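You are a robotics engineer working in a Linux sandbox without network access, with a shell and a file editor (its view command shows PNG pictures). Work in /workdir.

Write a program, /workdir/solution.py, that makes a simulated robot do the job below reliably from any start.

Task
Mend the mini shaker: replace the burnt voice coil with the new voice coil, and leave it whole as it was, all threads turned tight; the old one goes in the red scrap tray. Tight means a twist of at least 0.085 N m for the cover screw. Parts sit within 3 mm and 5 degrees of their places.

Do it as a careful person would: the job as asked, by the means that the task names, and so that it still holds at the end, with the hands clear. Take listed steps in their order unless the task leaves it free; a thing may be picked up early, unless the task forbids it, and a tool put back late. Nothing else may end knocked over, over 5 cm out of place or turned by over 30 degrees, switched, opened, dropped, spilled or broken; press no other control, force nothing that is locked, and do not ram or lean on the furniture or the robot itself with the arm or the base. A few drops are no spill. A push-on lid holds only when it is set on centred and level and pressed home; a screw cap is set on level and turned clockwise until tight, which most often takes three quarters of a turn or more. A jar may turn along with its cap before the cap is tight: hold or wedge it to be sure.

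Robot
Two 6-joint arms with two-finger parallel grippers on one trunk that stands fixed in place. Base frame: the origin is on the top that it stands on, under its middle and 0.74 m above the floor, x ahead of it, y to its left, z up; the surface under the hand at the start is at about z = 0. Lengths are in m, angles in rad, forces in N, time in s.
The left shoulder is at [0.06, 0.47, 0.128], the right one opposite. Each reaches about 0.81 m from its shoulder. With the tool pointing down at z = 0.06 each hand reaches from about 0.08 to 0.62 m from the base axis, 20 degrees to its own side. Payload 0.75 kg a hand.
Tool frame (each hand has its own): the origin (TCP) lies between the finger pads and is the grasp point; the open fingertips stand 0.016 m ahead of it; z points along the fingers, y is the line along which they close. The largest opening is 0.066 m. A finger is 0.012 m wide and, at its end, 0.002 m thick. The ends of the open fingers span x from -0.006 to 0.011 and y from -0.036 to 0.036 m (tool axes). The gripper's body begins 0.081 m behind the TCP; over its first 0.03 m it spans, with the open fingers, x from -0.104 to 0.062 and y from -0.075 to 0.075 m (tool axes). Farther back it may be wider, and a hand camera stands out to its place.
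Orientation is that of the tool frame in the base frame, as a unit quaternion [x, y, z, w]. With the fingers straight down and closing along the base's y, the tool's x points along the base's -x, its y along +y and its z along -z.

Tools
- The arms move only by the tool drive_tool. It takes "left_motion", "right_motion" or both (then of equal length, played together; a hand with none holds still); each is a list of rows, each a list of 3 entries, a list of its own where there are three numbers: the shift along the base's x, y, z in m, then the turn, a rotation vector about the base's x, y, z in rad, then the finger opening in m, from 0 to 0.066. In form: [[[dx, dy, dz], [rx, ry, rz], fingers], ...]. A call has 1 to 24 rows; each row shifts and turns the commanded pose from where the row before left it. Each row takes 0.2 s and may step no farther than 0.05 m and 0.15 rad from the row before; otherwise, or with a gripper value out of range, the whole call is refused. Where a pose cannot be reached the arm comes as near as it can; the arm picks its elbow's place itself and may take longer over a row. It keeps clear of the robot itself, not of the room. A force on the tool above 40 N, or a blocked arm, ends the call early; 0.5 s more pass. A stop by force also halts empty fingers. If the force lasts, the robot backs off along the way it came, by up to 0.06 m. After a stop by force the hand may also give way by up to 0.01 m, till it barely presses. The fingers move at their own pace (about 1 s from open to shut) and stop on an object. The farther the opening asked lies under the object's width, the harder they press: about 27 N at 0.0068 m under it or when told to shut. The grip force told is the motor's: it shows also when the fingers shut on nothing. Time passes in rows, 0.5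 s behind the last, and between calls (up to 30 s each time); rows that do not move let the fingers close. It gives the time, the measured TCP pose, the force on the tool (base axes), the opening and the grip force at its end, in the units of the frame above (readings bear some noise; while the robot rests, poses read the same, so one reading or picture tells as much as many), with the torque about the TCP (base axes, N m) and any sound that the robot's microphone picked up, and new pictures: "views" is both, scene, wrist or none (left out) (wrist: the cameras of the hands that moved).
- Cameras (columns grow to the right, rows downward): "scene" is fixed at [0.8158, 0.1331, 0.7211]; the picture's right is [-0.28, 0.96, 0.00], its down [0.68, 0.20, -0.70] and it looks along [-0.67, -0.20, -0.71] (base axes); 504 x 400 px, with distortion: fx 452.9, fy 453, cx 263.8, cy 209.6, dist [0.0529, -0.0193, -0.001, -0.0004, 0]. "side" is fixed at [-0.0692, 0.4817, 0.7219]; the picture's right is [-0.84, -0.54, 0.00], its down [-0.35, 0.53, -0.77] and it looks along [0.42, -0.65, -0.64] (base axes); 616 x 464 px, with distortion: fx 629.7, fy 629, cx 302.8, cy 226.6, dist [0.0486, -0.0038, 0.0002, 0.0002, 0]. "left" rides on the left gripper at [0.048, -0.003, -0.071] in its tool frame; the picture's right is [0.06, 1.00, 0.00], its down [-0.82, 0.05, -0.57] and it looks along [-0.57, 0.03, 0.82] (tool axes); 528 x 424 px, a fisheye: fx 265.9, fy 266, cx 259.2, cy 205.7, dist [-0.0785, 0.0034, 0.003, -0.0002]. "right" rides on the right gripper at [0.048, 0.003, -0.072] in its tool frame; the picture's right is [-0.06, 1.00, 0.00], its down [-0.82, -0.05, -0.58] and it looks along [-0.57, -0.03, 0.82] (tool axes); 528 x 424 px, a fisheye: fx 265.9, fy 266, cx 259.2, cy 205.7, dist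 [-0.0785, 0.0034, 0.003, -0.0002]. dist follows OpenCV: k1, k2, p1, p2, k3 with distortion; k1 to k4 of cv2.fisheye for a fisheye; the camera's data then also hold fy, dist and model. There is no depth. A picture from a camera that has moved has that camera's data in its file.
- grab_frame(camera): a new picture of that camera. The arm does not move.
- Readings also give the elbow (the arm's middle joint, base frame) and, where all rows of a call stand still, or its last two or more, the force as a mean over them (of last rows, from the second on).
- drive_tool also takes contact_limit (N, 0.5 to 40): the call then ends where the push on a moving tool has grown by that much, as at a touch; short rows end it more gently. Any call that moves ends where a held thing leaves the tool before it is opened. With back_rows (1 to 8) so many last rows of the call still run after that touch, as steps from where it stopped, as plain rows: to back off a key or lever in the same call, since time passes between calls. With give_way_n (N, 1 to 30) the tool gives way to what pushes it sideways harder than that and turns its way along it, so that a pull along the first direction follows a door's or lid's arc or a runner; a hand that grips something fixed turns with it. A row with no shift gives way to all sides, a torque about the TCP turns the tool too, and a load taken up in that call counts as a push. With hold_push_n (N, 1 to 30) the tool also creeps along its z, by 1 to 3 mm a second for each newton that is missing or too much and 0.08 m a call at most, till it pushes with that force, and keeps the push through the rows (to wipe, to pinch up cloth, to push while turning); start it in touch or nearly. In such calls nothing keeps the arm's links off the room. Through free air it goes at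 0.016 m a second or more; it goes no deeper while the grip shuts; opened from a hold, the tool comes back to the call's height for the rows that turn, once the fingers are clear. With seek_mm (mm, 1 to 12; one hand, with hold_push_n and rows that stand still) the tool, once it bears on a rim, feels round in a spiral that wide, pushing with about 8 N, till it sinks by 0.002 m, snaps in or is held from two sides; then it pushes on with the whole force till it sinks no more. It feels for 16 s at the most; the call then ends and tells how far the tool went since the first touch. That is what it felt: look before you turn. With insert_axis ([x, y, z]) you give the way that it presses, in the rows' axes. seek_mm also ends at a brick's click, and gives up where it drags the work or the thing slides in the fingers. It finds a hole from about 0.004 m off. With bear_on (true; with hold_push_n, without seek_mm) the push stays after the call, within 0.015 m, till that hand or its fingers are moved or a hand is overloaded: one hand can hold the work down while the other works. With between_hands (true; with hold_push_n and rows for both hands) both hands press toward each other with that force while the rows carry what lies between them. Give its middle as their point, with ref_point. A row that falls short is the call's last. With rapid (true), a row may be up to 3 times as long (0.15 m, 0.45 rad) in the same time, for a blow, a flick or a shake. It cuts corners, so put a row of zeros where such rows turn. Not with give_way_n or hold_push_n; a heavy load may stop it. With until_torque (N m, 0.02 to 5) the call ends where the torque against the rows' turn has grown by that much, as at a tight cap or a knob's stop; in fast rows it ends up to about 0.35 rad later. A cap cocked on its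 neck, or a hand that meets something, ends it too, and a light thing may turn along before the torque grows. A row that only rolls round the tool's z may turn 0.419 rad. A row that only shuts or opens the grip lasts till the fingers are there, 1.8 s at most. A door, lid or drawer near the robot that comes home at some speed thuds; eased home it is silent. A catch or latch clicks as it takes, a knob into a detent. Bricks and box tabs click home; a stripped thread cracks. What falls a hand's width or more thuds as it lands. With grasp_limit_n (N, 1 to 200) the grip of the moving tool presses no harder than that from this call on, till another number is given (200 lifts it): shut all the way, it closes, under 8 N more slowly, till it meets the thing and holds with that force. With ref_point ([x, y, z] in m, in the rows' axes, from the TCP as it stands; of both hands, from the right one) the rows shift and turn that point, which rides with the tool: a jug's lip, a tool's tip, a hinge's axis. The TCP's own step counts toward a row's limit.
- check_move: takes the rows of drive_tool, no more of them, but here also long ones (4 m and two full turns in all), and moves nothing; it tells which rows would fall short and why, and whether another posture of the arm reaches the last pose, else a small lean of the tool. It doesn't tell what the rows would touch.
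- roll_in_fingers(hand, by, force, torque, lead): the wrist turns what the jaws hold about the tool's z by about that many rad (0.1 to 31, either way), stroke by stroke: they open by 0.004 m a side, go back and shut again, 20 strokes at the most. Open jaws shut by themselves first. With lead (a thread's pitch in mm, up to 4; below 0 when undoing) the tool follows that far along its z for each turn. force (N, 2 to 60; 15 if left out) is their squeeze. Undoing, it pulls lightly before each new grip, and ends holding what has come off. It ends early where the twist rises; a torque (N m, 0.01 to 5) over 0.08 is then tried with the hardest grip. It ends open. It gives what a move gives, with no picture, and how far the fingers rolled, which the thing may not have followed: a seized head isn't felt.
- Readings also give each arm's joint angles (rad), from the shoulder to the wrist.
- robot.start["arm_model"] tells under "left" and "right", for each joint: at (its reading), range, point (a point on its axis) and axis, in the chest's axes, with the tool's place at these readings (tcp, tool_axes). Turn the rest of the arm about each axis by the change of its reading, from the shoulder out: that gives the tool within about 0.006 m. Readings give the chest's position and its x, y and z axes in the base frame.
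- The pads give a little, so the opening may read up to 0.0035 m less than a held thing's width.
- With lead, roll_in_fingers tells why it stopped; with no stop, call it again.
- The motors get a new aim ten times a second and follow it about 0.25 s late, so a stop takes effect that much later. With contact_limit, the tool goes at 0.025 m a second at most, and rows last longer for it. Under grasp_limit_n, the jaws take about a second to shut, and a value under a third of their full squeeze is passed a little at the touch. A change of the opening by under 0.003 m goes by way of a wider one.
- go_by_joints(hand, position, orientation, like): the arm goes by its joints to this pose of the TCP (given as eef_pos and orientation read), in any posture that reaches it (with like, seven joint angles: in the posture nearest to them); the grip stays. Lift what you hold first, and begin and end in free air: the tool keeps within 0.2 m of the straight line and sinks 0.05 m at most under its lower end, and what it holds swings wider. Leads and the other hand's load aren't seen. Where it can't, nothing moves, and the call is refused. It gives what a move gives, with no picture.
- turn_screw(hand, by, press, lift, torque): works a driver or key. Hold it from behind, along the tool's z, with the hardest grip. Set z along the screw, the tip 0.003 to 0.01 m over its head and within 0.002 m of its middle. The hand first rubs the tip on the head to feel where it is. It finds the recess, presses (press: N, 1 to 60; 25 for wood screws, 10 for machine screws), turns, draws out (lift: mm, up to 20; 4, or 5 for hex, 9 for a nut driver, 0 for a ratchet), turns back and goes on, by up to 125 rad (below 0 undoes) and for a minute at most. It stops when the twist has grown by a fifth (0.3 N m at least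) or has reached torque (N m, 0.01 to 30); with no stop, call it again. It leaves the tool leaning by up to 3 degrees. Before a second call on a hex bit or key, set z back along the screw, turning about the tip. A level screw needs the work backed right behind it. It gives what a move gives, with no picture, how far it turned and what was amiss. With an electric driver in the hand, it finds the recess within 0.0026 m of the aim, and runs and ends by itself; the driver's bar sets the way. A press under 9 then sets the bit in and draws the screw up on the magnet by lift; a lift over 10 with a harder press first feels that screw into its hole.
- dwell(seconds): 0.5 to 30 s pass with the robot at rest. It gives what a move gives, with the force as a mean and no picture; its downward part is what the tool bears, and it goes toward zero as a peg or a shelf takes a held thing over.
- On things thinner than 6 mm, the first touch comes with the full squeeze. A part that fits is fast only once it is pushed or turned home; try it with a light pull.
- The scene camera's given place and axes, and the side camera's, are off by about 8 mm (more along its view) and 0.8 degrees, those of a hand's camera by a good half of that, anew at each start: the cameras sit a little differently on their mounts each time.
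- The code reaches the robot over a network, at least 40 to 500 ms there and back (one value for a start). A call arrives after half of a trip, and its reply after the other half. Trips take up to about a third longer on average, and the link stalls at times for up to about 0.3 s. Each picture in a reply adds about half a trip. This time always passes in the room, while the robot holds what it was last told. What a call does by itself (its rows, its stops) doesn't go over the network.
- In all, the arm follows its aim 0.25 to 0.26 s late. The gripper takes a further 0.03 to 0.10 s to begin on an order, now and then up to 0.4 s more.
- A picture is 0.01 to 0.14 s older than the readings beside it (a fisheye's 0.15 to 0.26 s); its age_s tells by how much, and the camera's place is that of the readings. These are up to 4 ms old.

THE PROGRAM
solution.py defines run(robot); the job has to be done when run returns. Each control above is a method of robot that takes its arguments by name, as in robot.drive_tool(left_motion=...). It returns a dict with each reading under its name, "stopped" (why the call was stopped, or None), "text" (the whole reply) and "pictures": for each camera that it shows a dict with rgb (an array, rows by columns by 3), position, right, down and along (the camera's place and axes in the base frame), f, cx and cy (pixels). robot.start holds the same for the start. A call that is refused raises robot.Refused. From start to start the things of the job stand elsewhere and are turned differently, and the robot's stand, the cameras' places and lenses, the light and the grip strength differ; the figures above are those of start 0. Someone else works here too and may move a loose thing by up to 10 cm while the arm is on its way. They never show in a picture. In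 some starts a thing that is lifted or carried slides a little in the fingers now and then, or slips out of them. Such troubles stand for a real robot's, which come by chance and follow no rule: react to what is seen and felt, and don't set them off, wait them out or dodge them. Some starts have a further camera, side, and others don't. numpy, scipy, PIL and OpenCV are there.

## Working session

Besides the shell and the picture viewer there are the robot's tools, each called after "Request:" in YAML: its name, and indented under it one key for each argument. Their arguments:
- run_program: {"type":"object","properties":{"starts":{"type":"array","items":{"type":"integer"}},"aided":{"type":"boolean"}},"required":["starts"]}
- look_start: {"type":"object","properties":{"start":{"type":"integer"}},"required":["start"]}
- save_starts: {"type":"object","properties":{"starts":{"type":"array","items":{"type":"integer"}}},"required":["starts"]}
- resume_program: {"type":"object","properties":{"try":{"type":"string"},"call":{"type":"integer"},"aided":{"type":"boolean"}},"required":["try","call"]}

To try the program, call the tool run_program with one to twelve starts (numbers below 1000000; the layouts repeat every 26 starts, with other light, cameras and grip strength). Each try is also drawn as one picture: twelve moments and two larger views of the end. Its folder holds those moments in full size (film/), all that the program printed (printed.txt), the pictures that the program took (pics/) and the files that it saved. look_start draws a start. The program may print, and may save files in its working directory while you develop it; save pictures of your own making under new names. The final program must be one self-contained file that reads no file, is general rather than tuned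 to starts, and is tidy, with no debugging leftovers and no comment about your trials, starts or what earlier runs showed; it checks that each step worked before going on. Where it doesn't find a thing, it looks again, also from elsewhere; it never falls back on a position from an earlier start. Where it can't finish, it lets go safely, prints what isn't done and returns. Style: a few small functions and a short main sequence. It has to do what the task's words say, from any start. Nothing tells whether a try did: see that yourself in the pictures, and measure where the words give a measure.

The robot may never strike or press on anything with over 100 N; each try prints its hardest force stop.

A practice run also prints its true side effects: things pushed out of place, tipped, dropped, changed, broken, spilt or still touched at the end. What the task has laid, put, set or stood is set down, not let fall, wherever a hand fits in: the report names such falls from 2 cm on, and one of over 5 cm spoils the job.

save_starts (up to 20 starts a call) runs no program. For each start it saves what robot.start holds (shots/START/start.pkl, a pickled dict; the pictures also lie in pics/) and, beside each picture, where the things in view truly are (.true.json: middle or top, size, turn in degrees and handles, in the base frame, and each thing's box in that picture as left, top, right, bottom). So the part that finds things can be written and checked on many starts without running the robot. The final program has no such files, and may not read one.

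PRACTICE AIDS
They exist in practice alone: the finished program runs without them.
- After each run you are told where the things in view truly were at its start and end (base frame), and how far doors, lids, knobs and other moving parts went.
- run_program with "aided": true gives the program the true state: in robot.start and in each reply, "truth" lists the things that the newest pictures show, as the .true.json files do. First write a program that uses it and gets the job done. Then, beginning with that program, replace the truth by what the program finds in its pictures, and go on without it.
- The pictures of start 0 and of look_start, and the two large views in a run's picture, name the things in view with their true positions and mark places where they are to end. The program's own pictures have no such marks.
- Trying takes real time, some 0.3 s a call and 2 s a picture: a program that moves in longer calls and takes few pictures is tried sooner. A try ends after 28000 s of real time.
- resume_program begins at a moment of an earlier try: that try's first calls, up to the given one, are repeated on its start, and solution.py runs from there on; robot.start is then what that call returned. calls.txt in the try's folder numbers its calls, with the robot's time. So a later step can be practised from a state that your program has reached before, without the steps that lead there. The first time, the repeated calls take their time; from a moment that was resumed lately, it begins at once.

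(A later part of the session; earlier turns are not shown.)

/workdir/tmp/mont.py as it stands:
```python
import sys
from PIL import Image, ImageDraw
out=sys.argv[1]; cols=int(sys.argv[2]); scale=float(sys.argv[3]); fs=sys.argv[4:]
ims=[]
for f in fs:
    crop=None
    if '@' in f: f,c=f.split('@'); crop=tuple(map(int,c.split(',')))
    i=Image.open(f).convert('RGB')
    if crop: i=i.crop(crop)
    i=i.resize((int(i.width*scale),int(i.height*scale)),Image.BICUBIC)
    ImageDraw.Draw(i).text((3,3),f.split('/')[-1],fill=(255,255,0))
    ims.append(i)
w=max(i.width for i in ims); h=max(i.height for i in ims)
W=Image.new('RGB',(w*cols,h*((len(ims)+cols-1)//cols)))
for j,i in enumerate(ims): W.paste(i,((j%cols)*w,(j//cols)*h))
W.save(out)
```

View /workdir/tmp/a.png

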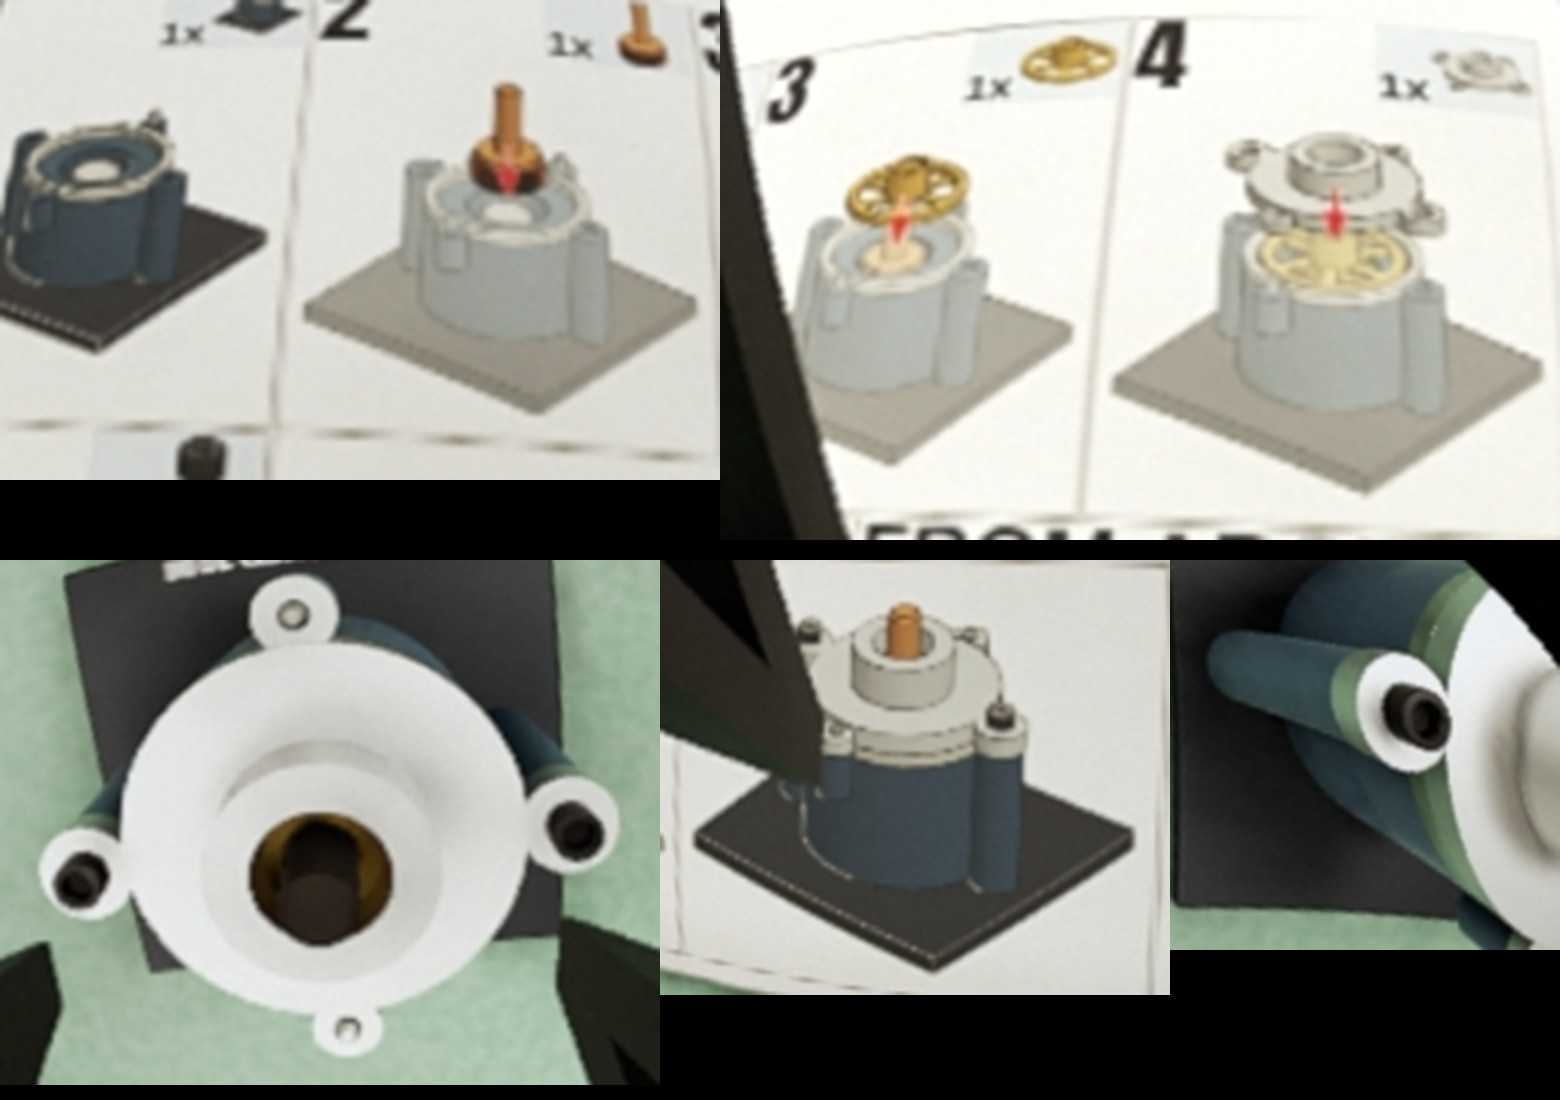

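```bash
cd /workdir; cat > tmp/k.py <<'E'
import pickle,numpy as np
from scipy.spatial.transform import Rotation as Rot
np.set_printoptions(precision=4, suppress=True, linewidth=160)
rv=lambda v:Rot.from_rotvec(v).as_matrix()
def fk(q,s):
    q1,q2,_,q4,q5,q6,q7=q
    R=rv([0,0,s*q1])@rv([0,q2,0]); p=np.array([0.06,-0.47*s,0.128])+R@[0.05955,0,0.3]
    R=R@rv([0,q4,0]); p=p+R@[0,0,0.3]
    R=R@rv([0,0,s*q5])@rv([0,q6,0])@rv([0,0,s*q7]); return p+R@[0,0,0.1997],R
for k in range(0,26,3):
    st=pickle.load(open(f'shots/{k}/start.pkl','rb'))
    for side,s in (('right',1),('left',-1)):
        m=st['arm_model'][side]; p,R=fk(m['at'],s)
        print(k,side,m['point'][1],st['chest position'],(p-m['tcp']-[0,0,.128])*1e3,(p-st[side+'_eef_pos'])*1e3,np.abs(R.T-m['tool_axes']).max().round(4), st[side+'_eef_pos'], list(st['pictures']))
    P=st['pictures']['right']; p,R=fk(st['arm_model']['right']['at'],1)
    print('   ',R.T@(P['position']-p),R.T@P['right'],R.T@P['down'],R.T@P['along'],P['f'],P['cx'],P['cy'],P['dist'])
    P=st['pictures']['left']; p,R=fk(st['arm_model']['left']['at'],-1)
    print('   ',R.T@(P['position']-p),R.T@P['right'],R.T@P['down'],R.T@P['along'],P['f'],P['cx'],P['cy'],P['dist'])
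E
python3 tmp/k.py
```

```text
0 right [0.06, -0.47, 0.0] [-0.0001, -0.0002, 0.128] [-0.1076 -0.0693  0.0581] [-0.0076  0.2307  0.1581] 0.0009 [0.3163, -0.1556, 0.2309] ['scene', 'right', 'left', 'side']
0 left [0.06, 0.47, 0.0] [-0.0001, -0.0002, 0.128] [-0.0894 -0.0434  0.0138] [0.1106 0.2566 0.2138] 0.0008 [0.3407, 0.0886, 0.2296] ['scene', 'right', 'left', 'side']
    [ 0.0476  0.0029 -0.0711] [-0.0616  0.9981  0.0006] [-0.8166 -0.05   -0.5751] [-0.5739 -0.036   0.8181] 265.9 259.2 205.7 [-0.0785  0.0034  0.003  -0.0002]
    [ 0.0482 -0.0025 -0.0708] [0.0595 0.9982 0.0007] [-0.8168  0.0491 -0.5748] [-0.5739  0.0337  0.8183] 265.9 259.2 205.7 [-0.0785  0.0034  0.003  -0.0002]
3 right [0.06, -0.47, 0.0] [-0.0002, -0.0, 0.1281] [-0.0233  0.0193  0.0424] [-0.1233  0.0193  0.1424] 0.0008 [0.2733, -0.2244, 0.3329] ['scene', 'right', 'left', 'side']
3 left [0.06, 0.47, 0.0] [-0.0002, -0.0, 0.1281] [-0.054   0.0357  0.0316] [ 0.046  -0.0643 -0.0684] 0.0009 [0.3494, 0.0458, 0.2297] ['scene', 'right', 'left', 'side']
    [ 0.0477  0.0024 -0.0709] [-0.0605  0.9982 -0.0019] [-0.8171 -0.0507 -0.5743] [-0.5733 -0.0333  0.8187] 265.9 259.2 205.7 [-0.0785  0.0034  0.003  -0.0002]
    [ 0.0477 -0.0033 -0.0709] [ 0.0607  0.9981 -0.0018] [-0.8171  0.0487 -0.5745] [-0.5733  0.0364  0.8185] 265.9 259.2 205.7 [-0.0785  0.0034  0.003  -0.0002]
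6 right [0.06, -0.47, 0.0] [0.0, 0.0, 0.128] [-0.1049  0.0002 -0.0006] [0.0951 0.0002 0.0994] 0.0009 [0.3119, -0.2783, 0.252] ['scene', 'right', 'left', 'side']
6 left [0.06, 0.47, 0.0] [0.0, 0.0, 0.128] [-0.0723 -0.0221 -0.0588] [-0.2723  0.3779 -0.1588] 0.0009 [0.3964, 0.469, 0.2474] ['scene', 'right', 'left', 'side']
    [ 0.0477  0.0025 -0.0709] [-0.0608  0.9982  0.0014] [-0.8168 -0.0489 -0.5748] [-0.5736 -0.036   0.8183] 265.9 259.2 205.7 [-0.0785  0.0034  0.003  -0.0002]
    [ 0.0475 -0.0035 -0.0709] [0.0602 0.9982 0.0012] [-0.8169  0.05   -0.5746] [-0.5736  0.0335  0.8185] 265.9 259.2 205.7 [-0.0785  0.0034  0.003  -0.0002]
9 right [0.06, -0.47, 0.0] [0.0001, 0.0001, 0.128] [-0.1316 -0.0073 -0.0143] [-0.1316  0.1927 -0.0143] 0.0009 [0.3389, -0.0946, 0.2295] ['scene', 'right', 'left', 'side']
9 left [0.06, 0.47, 0.0] [0.0001, 0.0001, 0.128] [-0.0621  0.0168  0.0398] [-0.1621  0.1168  0.1398] 0.0008 [0.2977, 0.1905, 0.2709] ['scene', 'right', 'left', 'side']
    [ 0.0477  0.0025 -0.071 ] [-0.0607  0.9981  0.0015] [-0.8164 -0.0488 -0.5754] [-0.5743 -0.0361  0.8179] 265.9 259.2 205.7 [-0.0785  0.0034  0.003  -0.0002]
    [ 0.0478 -0.003  -0.071 ] [0.0609 0.9981 0.001 ] [-0.8164  0.0503 -0.5752] [-0.5743  0.0342  0.818 ] 265.9 259.2 205.7 [-0.0785  0.0034  0.003  -0.0002]
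12 right [0.06, -0.47, 0.0] [-0.0, -0.0, 0.1281] [-0.0204 -0.0456 -0.0008] [-0.0204 -0.0456  0.0992] 0.0009 [0.329, -0.1279, 0.2307] ['scene', 'right', 'left', 'side']
12 left [0.06, 0.47, 0.0] [-0.0, -0.0, 0.1281] [-0.0714 -0.0078 -0.0615] [-0.2714  0.1922 -0.0615] 0.001 [0.3554, 0.2193, 0.2309] ['scene', 'right', 'left', 'side']
    [ 0.0474  0.0026 -0.0709] [-0.0598  0.9982 -0.0003] [-0.8163 -0.049  -0.5756] [-0.5746 -0.0342  0.8177] 265.9 259.2 205.7 [-0.0785  0.0034  0.003  -0.0002]
    [ 0.0477 -0.0034 -0.0711] [ 0.0615  0.9981 -0.0006] [-0.8158  0.0499 -0.5761] [-0.575   0.0359  0.8174] 265.9 259.2 205.7 [-0.0785  0.0034  0.003  -0.0002]
15 right [0.06, -0.47, 0.0] [0.0001, -0.0001, 0.1279] [-0.0583  0.0484  0.0017] [ 0.0417  0.2484 -0.0983] 0.0008 [0.3405, -0.2414, 0.2316] ['scene', 'right', 'left', 'side']
15 left [0.06, 0.47, 0.0] [0.0001, -0.0001, 0.1279] [-0.006   0.0694 -0.0363] [-0.006   0.1694  0.1637] 0.0008 [0.2868, 0.0315, 0.2623] ['scene', 'right', 'left', 'side']
    [ 0.0479  0.0028 -0.0711] [-0.0612  0.9982  0.0026] [-0.8163 -0.0486 -0.5757] [-0.5745 -0.0373  0.8177] 265.9 259.2 205.7 [-0.0785  0.0034  0.003  -0.0002]
    [ 0.0477 -0.0027 -0.0712] [0.0599 0.9982 0.0025] [-0.8164  0.0505 -0.5752] [-0.5743  0.0324  0.818 ] 265.9 259.2 205.7 [-0.0785  0.0034  0.003  -0.0002]
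18 right [0.06, -0.47, 0.0] [0.0001, -0.0001, 0.1279] [-0.1128  0.0447 -0.0251] [-0.0128  0.0447 -0.1251] 0.0008 [0.3497, -0.2719, 0.2811] ['scene', 'right', 'left', 'side']
18 left [0.06, 0.47, 0.0] [0.0001, -0.0001, 0.1279] [-0.1245 -0.0186  0.0307] [-0.2245  0.0814  0.1307] 0.0009 [0.3464, 0.0633, 0.2297] ['scene', 'right', 'left', 'side']
    [ 0.0478  0.0028 -0.071 ] [-0.0606  0.9981 -0.0002] [-0.8163 -0.0497 -0.5756] [-0.5745 -0.0348  0.8178] 265.9 259.2 205.7 [-0.0785  0.0034  0.003  -0.0002]
    [ 0.0474 -0.0026 -0.0711] [0.0602 0.9982 0.    ] [-0.8164  0.0493 -0.5754] [-0.5743  0.0346  0.8179] 265.9 259.2 205.7 [-0.0785  0.0034  0.003  -0.0002]
21 right [0.06, -0.47, 0.0] [-0.0001, 0.0, 0.128] [-0.1058 -0.0044 -0.0302] [-0.0058  0.2956  0.1698] 0.0009 [0.3161, -0.1568, 0.2311] ['scene', 'right', 'left', 'side']
21 left [0.06, 0.47, 0.0] [-0.0001, 0.0, 0.128] [-0.0503 -0.0079  0.0612] [-0.1503  0.0921 -0.0388] 0.0008 [0.3336, 0.1142, 0.2302] ['scene', 'right', 'left', 'side']
    [ 0.0474  0.0027 -0.071 ] [-0.0607  0.9981 -0.0001] [-0.8159 -0.0497 -0.5762] [-0.5752 -0.0349  0.8172] 265.9 259.2 205.7 [-0.0785  0.0034  0.003  -0.0002]
    [ 0.0472 -0.0034 -0.071 ] [0.0602 0.9981 0.0002] [-0.8159  0.0494 -0.5761] [-0.5752  0.0345  0.8174] 265.9 259.2 205.7 [-0.0785  0.0034  0.003  -0.0002]
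24 right [0.06, -0.47, 0.0] [0.0, 0.0, 0.1281] [-0.1111 -0.0162 -0.0014] [-0.0111  0.0838  0.0986] 0.0009 [0.3514, -0.0365, 0.2287] ['scene', 'right', 'left', 'side']
24 left [0.06, 0.47, 0.0] [0.0, 0.0, 0.1281] [-0.0399  0.0214 -0.0331] [-0.4399  0.1214  0.0669] 0.0009 [0.3464, 0.3093, 0.2843] ['scene', 'right', 'left', 'side']
    [ 0.0475  0.0026 -0.071 ] [-0.0612  0.9982 -0.0004] [-0.816  -0.0504 -0.5759] [-0.5749 -0.0351  0.8175] 265.9 259.2 205.7 [-0.0785  0.0034  0.003  -0.0002]
    [ 0.0475 -0.0033 -0.0712] [0.0596 0.9982 0.0002] [-0.8159  0.0489 -0.5761] [-0.5752  0.0342  0.8174] 265.9 259.2 205.7 [-0.0785  0.0034  0.003  -0.0002]
```

```bash
mkdir -p /workdir/src && cd /workdir && cat > src/kin.py <<'E'
import cv2
import numpy as np
from scipy import ndimage
from scipy.optimize import least_squares
from scipy.spatial.transform import Rotation

# ---------------------------------------------------------------- rigid motions

UP = np.array([0.0, 0.0, 1.0])


def rot(vector):
    return Rotation.from_rotvec(vector).as_matrix()


def rotvec(matrix):
    return Rotation.from_matrix(matrix[:3, :3]).as_rotvec()


def pose(position=(0, 0, 0), turn=np.eye(3)):
    frame = np.eye(4)
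    frame[:3, :3], frame[:3, 3] = turn, position
    return frame


def inv(frame):
    return pose(-frame[:3, :3].T @ frame[:3, 3], frame[:3, :3].T)


def apply(frame, points):
    return np.asarray(points, float) @ frame[:3, :3].T + frame[:3, 3]


def nudge(frame, step):
    """The frame shifted by step[:3] and turned about its origin by step[3:], in the outer axes."""
    return pose(frame[:3, 3] + step[:3], rot(step[3:]) @ frame[:3, :3])


def gap(target, frame):
    """The step that nudges frame onto target."""
    return np.r_[target[:3, 3] - frame[:3, 3], rotvec(target[:3, :3] @ frame[:3, :3].T)]


def upright(position, yaw=0.0):
    return pose(position, rot(UP * yaw))


def hanging(position, yaw=0.0, pitch=0.0):
    """A tool pose with the fingers down; pitch swings the fingertips away from the camera's side."""
    return pose(position, rot(UP * yaw) @ rot([0, np.pi - pitch, 0]))


def yaw_of(frame):
    return np.arctan2(-frame[0, 1], frame[1, 1])


def wrap(angle, period=2 * np.pi):
    return (angle + period / 2) % period - period / 2


def unit(vector):
    return vector / np.maximum(np.linalg.norm(vector, axis=-1, keepdims=True), 1e-12)


class Chain:
    """The kinematics of one arm, from the robot's own description of it."""

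    def __init__(self, start, side):
        model = start["arm_model"][side]
        chest = pose(start["chest position"])
        self.used = [i for i, (low, high) in enumerate(model["range"]) if high > low]
        self.zero = np.array(model["at"])[self.used]
        self.limits = np.array(model["range"])[self.used]
        self.points = apply(chest, np.array(model["point"])[self.used])
        self.axes = unit(np.array(model["axis"])[self.used])
        self.tool = chest @ pose(model["tcp"], Rotation.from_matrix(np.array(model["tool_axes"]).T).as_matrix())
        self.shoulder = self.points[1]

    def links(self, q):
        """The tool's pose, and each joint's point and axis."""
        frame, points, axes = np.eye(4), [], []
        for point, axis, turn in zip(self.points, self.axes, rot(self.axes * (q - self.zero)[:, None])):
            points.append(apply(frame, point))
            axes.append(frame[:3, :3] @ axis)
            frame = frame @ pose(point - turn @ point, turn)
        return frame @ self.tool, np.array(points), np.array(axes)

    def forward(self, q):
        return self.links(q)[0]

    def jacobian(self, q):
        tool, points, axes = self.links(q)
        return tool, np.vstack([np.cross(axes, tool[:3, 3] - points).T, axes.T])

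    def inverse(self, target, seed, margin=0.02):
        """The joint angles near seed that reach target, or None."""
        q = np.array(seed, float)
        for _ in range(40):
            tool, jacobian = self.jacobian(q)
            error = gap(target, tool)
            if np.abs(error).max() < 2e-6:
                inside = (q > self.limits[:, 0] + margin) & (q < self.limits[:, 1] - margin)
                return q if inside.all() else None
            step = np.linalg.solve(jacobian.T @ jacobian + 1e-6 * np.eye(6), jacobian.T @ error)
            q += step * min(1.0, 0.4 / np.abs(step).max())
        return None
E
cat > src/dev.py <<'E'

# ---- development logging
import pickle as _pk, time as _time
np.set_printoptions(precision=4, suppress=True, linewidth=180)
LOG = []
class Spy:
    def __init__(s, robot):
        s._r = robot; s.start = robot.start; s.Refused = robot.Refused; s.n = 0
        LOG.append(dict(name='start', args={}, reply=robot.start))
    def __getattr__(s, name):
        f = getattr(s._r, name)
        def call(*a, **k):
            r = f(*a, **k); s.n += 1
            LOG.append(dict(name=name, args=k, reply=r, n=s.n))
            return r
        return call
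def note(**k): LOG.append(dict(name='note', **k))
def dump():
    with open('log.pkl', 'wb') as f: _pk.dump(LOG, f)
def truth(r, name):
    return [t for t in r.get('truth', []) if t['name'] == name and 'centre' in t]
E
cat > src/x1.py <<'E'
class XArm:
    def __init__(s, robot, side):
        s.robot, s.side = robot, side; s.chain = Chain(robot.start, side)
        s.take(robot.start); s.cmd = s.T.copy(); s.grip = 0.066
    def take(s, r):
        s.r = r
        s.T = pose(r[s.side+'_eef_pos'], Rotation.from_quat(r[s.side+'_orientation']).as_matrix())
        s.q = np.array(r[s.side+'_joint angles'])[s.chain.used]
        return r
    def rows(s, rows, **kw):
        r = s.robot.drive_tool(**{s.side+'_motion': [[list(map(float,a[:3])), list(map(float,a[3:])), float(g)] for a,g in rows]}, **kw)
        for a,g in rows: s.cmd = nudge(s.cmd, a); s.grip = g
        s.take(r)
        extra = [l for l in r['text'].split('\n') if not l.startswith(('left','right','chest','time'))]
        if r['stopped'] or extra: print('   !!', r['stopped'], extra)
        if r['stopped']: s.cmd = s.T.copy()
        note(side=s.side, cmd=s.cmd.copy(), qc=s.chain.inverse(s.cmd, s.q))
        return r
    def go(s, T, grip=None, step=0.03, still=0, **kw):
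        grip = s.grip if grip is None else grip
        if s.chain.inverse(T, s.q) is None: print('unreachable', T[:3,3]); return
        d = gap(T, s.cmd)
        n = int(max(1, np.ceil(np.linalg.norm(d[:3])/step), np.ceil(np.linalg.norm(d[3:])/0.14)))
        rows = [(d/n, grip)]*n + [(np.zeros(6), grip)]*still
        while len(rows) > 24:
            s.rows(rows[:24]); rows = rows[24:]
        return s.rows(rows, **kw)
E
cat > src/e1.py <<'E'
def run(robot):
    robot = Spy(robot)
    b = truth(robot.start, 'mini shaker body')[0]; c = np.array(b['centre']); c[2] = 0
    R, L = XArm(robot,'right'), XArm(robot,'left')
    a, o = (R, L) if c[1] < 0.02 else (L, R)
    s = 1 if a is R else -1
    o.go(hanging([0.25, 0.40*s, 0.25], -0.3*s))
    h = np.arctan2(c[1]+0.47*s, c[0]-0.06)
    W = dict(views='wrist', still=2)
    a.go(hanging(c+[0,0,0.22], h), **W)
    for y in [-0.5, -1.0, -1.5, -0.5, 0.5, 1.0, 1.5, 0.5, 0]:
        a.go(hanging(c+[0,0,0.15], h+y), **W)
    for dx,dy,z,y,p in [(0,0,.135,0,0),(.03,0,.135,0,0),(0,.03,.135,0,0),(0,-.03,.135,0,0),(.06,0,.135,0,0),(.06,0,.135,0,-.4),(0.0,0,.14,0,-.3),(0,0,.14,0,.3),(0.04,0.04,.2,0,0),(0.04,-0.04,.2,0,0)]:
        a.go(hanging(c+rot(UP*h)@[dx,dy,z], h+y, p), **W)
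    for g in [0.04, 0.02, 0.0]:
        a.go(hanging(c+[0,0,0.15], h), grip=g, views='wrist', still=6)
    a.go(hanging(c+[0,0,0.15], h), grip=0.066, still=6)
    rng = np.random.default_rng(0)
    for k in range(14):
        a.go(nudge(a.cmd, np.r_[rng.normal(0,.004,3), rng.normal(0,.01,3)]), **W)
    for k in range(30):
        a.go(nudge(hanging(c+[0,0,0.15], h), np.r_[rng.normal(0,.006,3), rng.normal(0,.02,3)]), still=k%4)
    dump()
E
cat src/kin.py src/dev.py src/x1.py src/e1.py > solution.py
```

```text
(no output)
```

Request:
run_program:
  starts: [1,4,14]
  aided: true

```text
start 1: the program ran to its end; ended at 120 s after 68 calls; force stops 0; side effects: none; picture: runs/004_start1/film.png
truly, at the start (base frame, m): mini shaker body middle [0.32, -0.047, 0.038], turned -74.0 degrees; new voice coil middle [0.219, -0.269, 0.031], turned -129.0 degrees; flexure ring middle [0.32, -0.047, 0.072], turned -74.0 degrees; shaker cover middle [0.32, -0.047, 0.079], turned -74.0 degrees; cover screw middle [0.309, -0.004, 0.07], turned -74.0 degrees; cover screw middle [0.332, -0.089, 0.07], turned -74.0 degrees; burnt voice coil middle [0.32, -0.047, 0.074], turned -74.0 degrees; red scrap tray top [0.416, 0.288, 0.004], turned -73.0 degrees; t-handle hex key middle [0.386, -0.364, 0.059], turned -23.0 degrees; red scrap tray middle [0.416, 0.288, 0.015], turned -73.0 degrees; spares board middle [0.383, -0.32, 0.02], turned -113.0 degrees; shaker leaflet middle [0.626, 0.029, 0.133], turned -90.0 degrees; blue shop towel middle [0.35, 0.488, 0.016], its own corners [[0.361, 0.526, 0.001], [0.429, 0.482, 0.019], [0.403, 0.503, 0.019], [0.229, 0.534, 0.001]], 29% lying open; red shop towel middle [0.62, 0.356, 0.023], its own corners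 [[0.692, 0.344, 0.011], [0.677, 0.274, 0.001], [0.648, 0.299, 0.02], [0.576, 0.455, 0.001]], 21% lying open; orange t-shirt middle [0.621, -0.377, 0.03], its own corners (two of the hem, then the upper outer ends) [[0.589, -0.388, 0.009], [0.614, -0.395, 0.001], [0.679, -0.463, 0.001], [0.594, -0.277, 0.002]], the middle of its top edge [0.664, -0.36, 0.002], 22% lying open
truly, at the end (base frame, m): mini shaker body middle [0.32, -0.047, 0.038], turned -74.0 degrees; new voice coil middle [0.219, -0.269, 0.031], turned -129.0 degrees; flexure ring middle [0.32, -0.047, 0.072], turned -74.0 degrees; shaker cover middle [0.32, -0.047, 0.079], turned -74.0 degrees; cover screw middle [0.309, -0.004, 0.07], turned -74.0 degrees; cover screw middle [0.332, -0.089, 0.07], turned -74.0 degrees; burnt voice coil middle [0.32, -0.047, 0.074], turned -74.0 degrees; red scrap tray top [0.416, 0.288, 0.004], turned -73.0 degrees; blue shop towel middle [0.35, 0.488, 0.016], its own corners [[0.361, 0.526, 0.001], [0.429, 0.482, 0.019], [0.403, 0.503, 0.019], [0.229, 0.534, 0.001]], 29% lying open; red scrap tray middle [0.416, 0.288, 0.015], turned -73.0 degrees; shaker leaflet middle [0.626, 0.029, 0.133], turned -90.0 degrees; spares board middle [0.383, -0.32, 0.02], turned -113.0 degrees; t-handle hex key middle [0.386, -0.364, 0.059], turned -23.0 degrees; red shop towel middle [0.62, 0.356, 0.023], its own corners [[0.692, 0.344, 0.011], [0.677, 0.274, 0.001], [0.648, 0.299, 0.02], [0.576, 0.455, 0.001]], 21% lying open
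unreachable [0.3514 0.0041 0.135 ]

start 4: the program ran to its end; ended at 100 s after 69 calls; force stops 0; side effects: none; picture: runs/004_start4/film.png
truly, at the start (base frame, m): mini shaker body middle [0.286, -0.109, 0.038], turned -123.0 degrees; new voice coil middle [0.375, -0.261, 0.031], turned -23.0 degrees; flexure ring middle [0.286, -0.109, 0.072], turned -123.0 degrees; shaker cover middle [0.286, -0.109, 0.079], turned -123.0 degrees; cover screw middle [0.31, -0.072, 0.07], turned -123.0 degrees; cover screw middle [0.262, -0.146, 0.07], turned -123.0 degrees; burnt voice coil middle [0.286, -0.109, 0.074], turned -123.0 degrees; red scrap tray top [0.365, 0.165, 0.004], turned -121.0 degrees; red scrap tray middle [0.365, 0.165, 0.015], turned -121.0 degrees; t-handle hex key middle [0.376, -0.424, 0.059], turned 14.0 degrees; spares board middle [0.347, -0.39, 0.02], turned -76.0 degrees; shaker leaflet middle [0.587, -0.033, 0.133], turned -82.0 degrees; orange t-shirt middle [0.621, -0.427, 0.03], its own corners (two of the hem, then the upper outer ends) [[0.589, -0.438, 0.009], [0.614, -0.445, 0.001], [0.679, -0.513, 0.001], [0.594, -0.327, 0.002]], the middle of its top edge [0.664, -0.41, 0.002], 22% lying open; red shop towel middle [0.62, 0.306, 0.023], its own corners [[0.692, 0.294, 0.011], [0.677, 0.224, 0.001], [0.648, 0.249, 0.02], [0.576, 0.405, 0.001]], 21% lying open; blue shop towel middle [0.35, 0.438, 0.016], its own corners [[0.361, 0.476, 0.001], [0.429, 0.432, 0.019], [0.403, 0.453, 0.019], [0.229, 0.484, 0.001]], 29% lying open; red lead middle [0.462, -0.571, 0.003]
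truly, at the end (base frame, m): mini shaker body middle [0.286, -0.109, 0.038], turned -123.0 degrees; new voice coil middle [0.375, -0.261, 0.031], turned -23.0 degrees; flexure ring middle [0.286, -0.109, 0.072], turned -123.0 degrees; shaker cover middle [0.286, -0.109, 0.079], turned -123.0 degrees; cover screw middle [0.31, -0.072, 0.07], turned -123.0 degrees; cover screw middle [0.262, -0.146, 0.07], turned -123.0 degrees; burnt voice coil middle [0.286, -0.109, 0.074], turned -123.0 degrees; red scrap tray top [0.365, 0.165, 0.004], turned -121.0 degrees; blue shop towel middle [0.35, 0.438, 0.016], its own corners [[0.361, 0.476, 0.001], [0.429, 0.432, 0.019], [0.403, 0.453, 0.019], [0.229, 0.484, 0.001]], 29% lying open; red scrap tray middle [0.365, 0.165, 0.015], turned -121.0 degrees; shaker leaflet middle [0.587, -0.033, 0.133], turned -82.0 degrees; spares board middle [0.347, -0.39, 0.02], turned -76.0 degrees; t-handle hex key middle [0.376, -0.424, 0.059], turned 14.0 degrees

start 14: the program ran to its end; ended at 102 s after 68 calls; force stops 0; side effects: none; picture: runs/004_start14/film.png
truly, at the start (base frame, m): mini shaker body middle [0.292, 0.062, 0.038], turned -55.0 degrees; new voice coil middle [0.304, -0.184, 0.031], turned 146.0 degrees; flexure ring middle [0.292, 0.062, 0.072], turned -55.0 degrees; shaker cover middle [0.292, 0.062, 0.079], turned -55.0 degrees; cover screw middle [0.267, 0.098, 0.07], turned -55.0 degrees; cover screw middle [0.318, 0.026, 0.07], turned -55.0 degrees; burnt voice coil middle [0.292, 0.062, 0.074], turned -55.0 degrees; red scrap tray top [0.353, 0.246, 0.004], turned -86.0 degrees; red scrap tray middle [0.353, 0.246, 0.015], turned -86.0 degrees; blue shop towel middle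 [0.35, 0.438, 0.016], its own corners [[0.361, 0.476, 0.001], [0.429, 0.432, 0.019], [0.403, 0.453, 0.019], [0.229, 0.484, 0.001]], 29% lying open; shaker leaflet middle [0.591, -0.053, 0.133], turned -84.0 degrees; red shop towel middle [0.62, 0.306, 0.023], its own corners [[0.692, 0.294, 0.011], [0.677, 0.224, 0.001], [0.648, 0.249, 0.02], [0.576, 0.405, 0.001]], 21% lying open; t-handle hex key middle [0.359, -0.421, 0.059], turned 17.0 degrees; spares board middle [0.329, -0.388, 0.02], turned -73.0 degrees
truly, at the end (base frame, m): mini shaker body middle [0.292, 0.062, 0.038], turned -55.0 degrees; new voice coil middle [0.304, -0.184, 0.031], turned 146.0 degrees; flexure ring middle [0.292, 0.062, 0.072], turned -55.0 degrees; shaker cover middle [0.292, 0.062, 0.079], turned -55.0 degrees; cover screw middle [0.267, 0.098, 0.07], turned -55.0 degrees; cover screw middle [0.318, 0.026, 0.07], turned -55.0 degrees; burnt voice coil middle [0.292, 0.062, 0.074], turned -55.0 degrees; red scrap tray top [0.353, 0.246, 0.004], turned -86.0 degrees; t-handle hex key middle [0.359, -0.421, 0.059], turned 17.0 degrees; red scrap tray middle [0.353, 0.246, 0.015], turned -86.0 degrees; spares board middle [0.329, -0.388, 0.02], turned -73.0 degrees; red plug middle [0.219, -0.572, 0.007], turned 90.0 degrees; yellow plug middle [0.219, -0.596, 0.007], turned 90.0 degrees; shaker leaflet middle [0.591, -0.053, 0.133], turned -84.0 degrees; green plug middle [0.219, -0.62, 0.007], turned 90.0 degrees; blue plug middle [0.219, -0.64, 0.007], turned -90.0 degrees
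unreachable [0.3217 0.0098 0.135 ]
```

```bash
cd /workdir; ls runs runs/*start1/
```

```text
runs:
003_start0
004_start1
004_start14
004_start4

runs/004_start1/:
calls.txt
film
film.png
log.pkl
pics
printed.txt
solution.py
```

```bash
cd /workdir; cat > tmp/f.py <<'E'
import pickle,sys
sys.path.insert(0,'src')
from kin import *
np.set_printoptions(precision=1, suppress=True, linewidth=200, floatmode='fixed')
L=pickle.load(open(sys.argv[1]+'/log.pkl','rb'))
prev=None
for e,n in zip(L,L[1:]):
    if n['name']=='note' and 'qc' in n:
        side=n['side']; r=e['reply']; q=np.array(r[side+'_joint angles'])[[0,1,3,4,5,6]]
        if prev is not None and e['n']>int(sys.argv[2]):
            print(e['n'],len(e['args'][side+'_motion']),'dcmd',' '.join('%5.0f'%v for v in (n['qc']-prev[0])*1e3),' dq',' '.join('%5.0f'%v for v in (q-prev[1])*1e3),' lag',' '.join('%4.0f'%v for v in (n['qc']-q)*1e3), r[side+'_contact_force'])
        prev=(n['qc'],q)
E
python3 tmp/f.py runs/004_start4 12; P=runs/004_start4/pics; ls $P/*right.png | wc -l; python3 tmp/mont.py tmp/a.png 3 1 $(ls $P/*right.png | sed -n '3p;5p;12p;16p;17p;22p;23p;24p;20p')
```

```text
13 3 dcmd     0   101  -151     0    50    -0  dq     0    94  -138     0    45     2  lag    7    7   -9  -12   -3    9 [-6.1, -10.3, -2.6]
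14 4 dcmd    70   -97   146     0   -49    70  dq    73   -73   128     0   -38    71  lag    5  -17    9  -12  -14    8 [6.8, 11.6, 1.5]
15 5 dcmd  -141     0    -0    -0     0  -141  dq  -142    -6     7     0    -4  -138  lag    6  -11    2  -12  -10    6 [6.4, 8.1, 0.4]
16 5 dcmd    70   205  -318     0   113    70  dq    72   182  -295     0   100    68  lag    4   12  -21  -12    3    8 [-7.7, -11.8, -3.4]
17 5 dcmd     0   397  -650     0   653    -0  dq    -2   403  -656     2   651     6  lag    6    6  -15  -14    4    2 [-11.3, -18.4, -5.2]
18 5 dcmd    -0  -399   666    -0  -367     0  dq     2  -367   638    -4  -351     1  lag    4  -26   13  -10  -12    1 [9.7, 14.6, 2.5]
19 7 dcmd    -0  -391   573    -0  -782     0  dq     0  -404   583     4  -785   -12  lag    4  -12    2  -14   -9   13 [6.1, 10.0, 1.0]
20 5 dcmd    86   313  -679     0   666    86  dq    82   300  -670    -2   656    89  lag    8    1   -6  -12    1   10 [-6.0, -12.1, -5.6]
21 5 dcmd  -171     0    -0    -0     0  -171  dq  -171     1    -5     2     5  -164  lag    8   -0   -1  -14   -4    3 [-8.4, -10.0, -5.4]
22 9 dcmd    86  -139   377     0  -237    86  dq    84  -120   373    -4  -239    75  lag    9  -20    3  -10   -2   13 [7.2, 10.3, 1.2]
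23 7 dcmd    -0     0    -0     0     0    -0  dq     0    -2     0     2     0     0  lag    9  -18    3  -12   -2   13 [4.7, 8.0, -0.9]
24 7 dcmd    -0     0    -0     0    -0    -0  dq     0    -3     6     0     0     0  lag    9  -15   -3  -12   -2   13 [1.7, 2.0, -3.1]
25 7 dcmd     0     0     0     0     0     0  dq     0     0     0     0     0     0  lag    9  -15   -3  -12   -2   13 [1.2, 0.1, -2.0]
26 3 dcmd     0    -5    -2    -4     3    -3  dq     0    -2    -2     0     2     0  lag   10  -18   -3  -16   -1   10 [3.1, 6.1, -3.4]
27 3 dcmd    -0    27   -29   -12    10     2  dq     0     5   -24   -15    10    -2  lag   10    4   -8  -13   -2   14 [-4.5, -8.1, -1.8]
28 3 dcmd    21   -13    36    -9   -19    26  dq    19     0    27    -6   -17    21  lag   12   -9    1  -16   -4   19 [5.5, 8.7, 2.6]
29 3 dcmd     1     5    -5     1   -15    -2  dq     0     0     0     0    -7     2  lag   13   -4   -5  -15  -11   15 [-1.7, -3.9, -1.4]
30 3 dcmd    -3    13    -9    -9     1    -3  dq     2     0    -3    -5    -4     2  lag    8    9  -10  -18   -6   10 [-5.9, -8.2, -0.9]
31 3 dcmd     5   -11    19     5   -11     1  dq     3     2     2     0    -8     0  lag   10   -5    6  -14   -9   11 [3.7, 5.1, 3.6]
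32 3 dcmd     6   -21    20    -3   -19    -8  dq     7    -7    19    -2   -16    -6  lag    9  -18    7  -15  -11    9 [6.2, 11.4, 1.1]
33 3 dcmd   -12    24   -38    12    24   -35  dq    -8     0   -16     9    10   -34  lag    5    5  -15  -12    2    8 [-5.2, -8.4, -3.5]
34 3 dcmd    -5    34   -54    -6    31   -11  dq    -6    26   -49     0    28   -14  lag    6   13  -20  -18    5   11 [-6.0, -9.1, -4.2]
35 3 dcmd    15   -13    14    -7   -12    23  dq    12     2    -3   -10    -5    22  lag    9   -3   -3  -15   -2   12 [5.0, 6.6, 2.4]
36 3 dcmd    -2   -16     1     0    22    -0  dq     0    -2     0    -2    26     0  lag    7  -17   -2  -13   -6   11 [2.9, 5.1, -4.0]
37 3 dcmd    -1    38   -65   -11    46    -8  dq    -1    14   -58    -5    44    -8  lag    6    7  -10  -18   -5   11 [-6.6, -9.6, -4.1]
38 3 dcmd    -5     2   -27   -13    32   -14  dq    -7     2   -26   -16    30   -14  lag    8    7  -11  -15   -2   11 [-6.3, -9.5, -4.6]
39 3 dcmd    11    28   -44    -6    21    22  dq    10    28   -44    -4    17    17  lag   10    7  -11  -17    2   15 [-5.9, -10.7, -4.4]
40 1 dcmd   -12  -114   208    62  -143    -3  dq    -5   -87   185    51  -127     5  lag    3  -20   12   -6  -14    8 [5.9, 11.5, 1.7]
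41 2 dcmd    -3    60   -67    -4    52    11  dq    -3    33   -43     5    34    11  lag    3    7  -12  -16    3    8 [-6.2, -10.3, -3.3]
42 3 dcmd   -20   -19    47    -3   -14   -18  dq   -18     0    31    -5    -7   -14  lag    1  -13    5  -14   -3    3 [6.0, 8.9, 2.0]
43 4 dcmd     9   -30    -2   -19    17    20  dq     2   -23     0   -17    18    12  lag    9  -20    3  -16   -5   11 [4.1, 5.3, -2.4]
44 1 dcmd    24    -2    33    26   -47    28  dq    24    -7    30    17   -42    28  lag    9  -15    6   -7  -10   11 [7.4, 12.0, 1.4]
45 2 dcmd   -55     4   -46    23    42   -77  dq   -52    -3   -26    23    33   -72  lag    6   -8  -15   -8   -0    6 [-1.3, -1.3, -4.1]
46 3 dcmd    29    50   -45   -40    21    74  dq    26    36   -51   -33    23    65  lag    9    6   -9  -14   -2   15 [-6.0, -10.4, -3.9]
47 4 dcmd    28   -42    74   -12   -48    10  dq    30   -19    63   -11   -49    14  lag    7  -16    2  -15   -1   11 [7.0, 11.2, 1.7]
48 1 dcmd   -43    28   -53    64    15   -72  dq   -44     5   -38    58    14   -72  lag    8    7  -13   -9   -0   11 [-6.4, -8.4, -2.4]
49 2 dcmd    43   -32    39   -24    -8    63  dq    44    -8    22   -20    -2    60  lag    7  -17    4  -13   -7   13 [7.7, 12.5, 0.8]
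50 3 dcmd   -32     7    35   -26   -46   -41  dq   -30     0    39   -24   -47   -30  lag    5   -9   -0  -15   -6    2 [5.5, 9.2, 2.6]
51 4 dcmd     6     7   -31    10    40    55  dq     5     0   -21     2    37    47  lag    6   -3  -11   -8   -3   11 [-3.6, -6.0, -3.8]
52 1 dcmd    -3    29   -36   -11    44   -25  dq     0    15   -27    -4    35   -16  lag    3   12  -19  -15    6    1 [-6.7, -9.0, -3.7]
53 2 dcmd     1   -51    13    18    -6    22  dq     0   -21    -1    14     3     9  lag    4  -19   -5  -11   -3   14 [1.6, 4.0, -4.6]
54 3 dcmd   -24    51   -59    15    15   -63  dq   -28    27   -53    16    14   -52  lag    8    5  -11  -12   -2    3 [-5.5, -10.2, -4.2]
55 4 dcmd    22   -51   127   -39  -123    41  dq    21   -28   107   -38  -112    35  lag    8  -18    9  -13  -12    9 [7.3, 10.6, 1.8]
56 1 dcmd    -3    -8   -32    13    76   -22  dq     0    -9   -12    10    62   -21  lag    6  -17  -11  -10    2    9 [0.4, 1.3, -5.6]
57 2 dcmd    35    33   -42   -29    -1    76  dq    35     7   -42   -26     5    71  lag    5    9  -11  -13   -4   14 [-5.3, -9.9, -3.2]
58 3 dcmd   -45   -26    50    35   -55   -65  dq   -45    -2    31    28   -46   -54  lag    5  -14    8   -6  -13    2 [6.2, 9.1, 2.3]
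59 4 dcmd    37    19   -20   -30    36    17  dq    38     2    -2   -23    20    12  lag    4    2   -9  -14    3    7 [-3.2, -5.2, -2.4]
60 1 dcmd   -29     8   -28    12    43   -45  dq   -29     5   -29    11    48   -43  lag    5    5   -8  -12   -2    5 [-6.1, -9.5, -3.9]
61 2 dcmd    17    25   -17    25   -36    29  dq    15    21   -12    22   -33    17  lag    6    9  -14   -9   -5   17 [-6.0, -8.8, -1.8]
62 3 dcmd   -33   -76   113    30   -78    12  dq   -35   -54    96    32   -76    13  lag    9  -13    3  -12   -6   16 [7.6, 10.9, 1.9]
63 4 dcmd    17    39   -64    -0    65   -19  dq    16    19   -51     1    64   -14  lag   10    6   -9  -13   -5   11 [-5.4, -8.8, -3.0]
64 1 dcmd    -2     8    -7   -28    49   -31  dq    -2     5    -5   -24    44   -30  lag   10    9  -11  -17    0   10 [-5.5, -9.3, -3.7]
65 2 dcmd    41   -40    81   -70   -91   112  dq    40   -17    64   -68   -82    99  lag   10  -15    6  -19   -9   23 [5.8, 11.8, 1.7]
66 3 dcmd   -66    58  -139    90   121  -112  dq   -66    38  -122    77   111  -101  lag   10    6  -11   -6    1   12 [-5.7, -8.7, -3.5]
67 4 dcmd    56    33   -25   -33   -13    66  dq    56    32   -23   -25   -12    59  lag   11    7  -13  -14    1   18 [-5.6, -9.7, -1.8]
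68 1 dcmd   -46   -78    91     7   -58   -51  dq   -44   -56    77     2   -57   -43  lag    9  -15    1   -9    0   10 [7.0, 10.4, 0.0]
69 2 dcmd    56    54   -47   -21    12    70  dq    58    35   -35   -16     7    70  lag    7    3  -11  -14    5   11 [-5.5, -9.5, -3.5]
38
```

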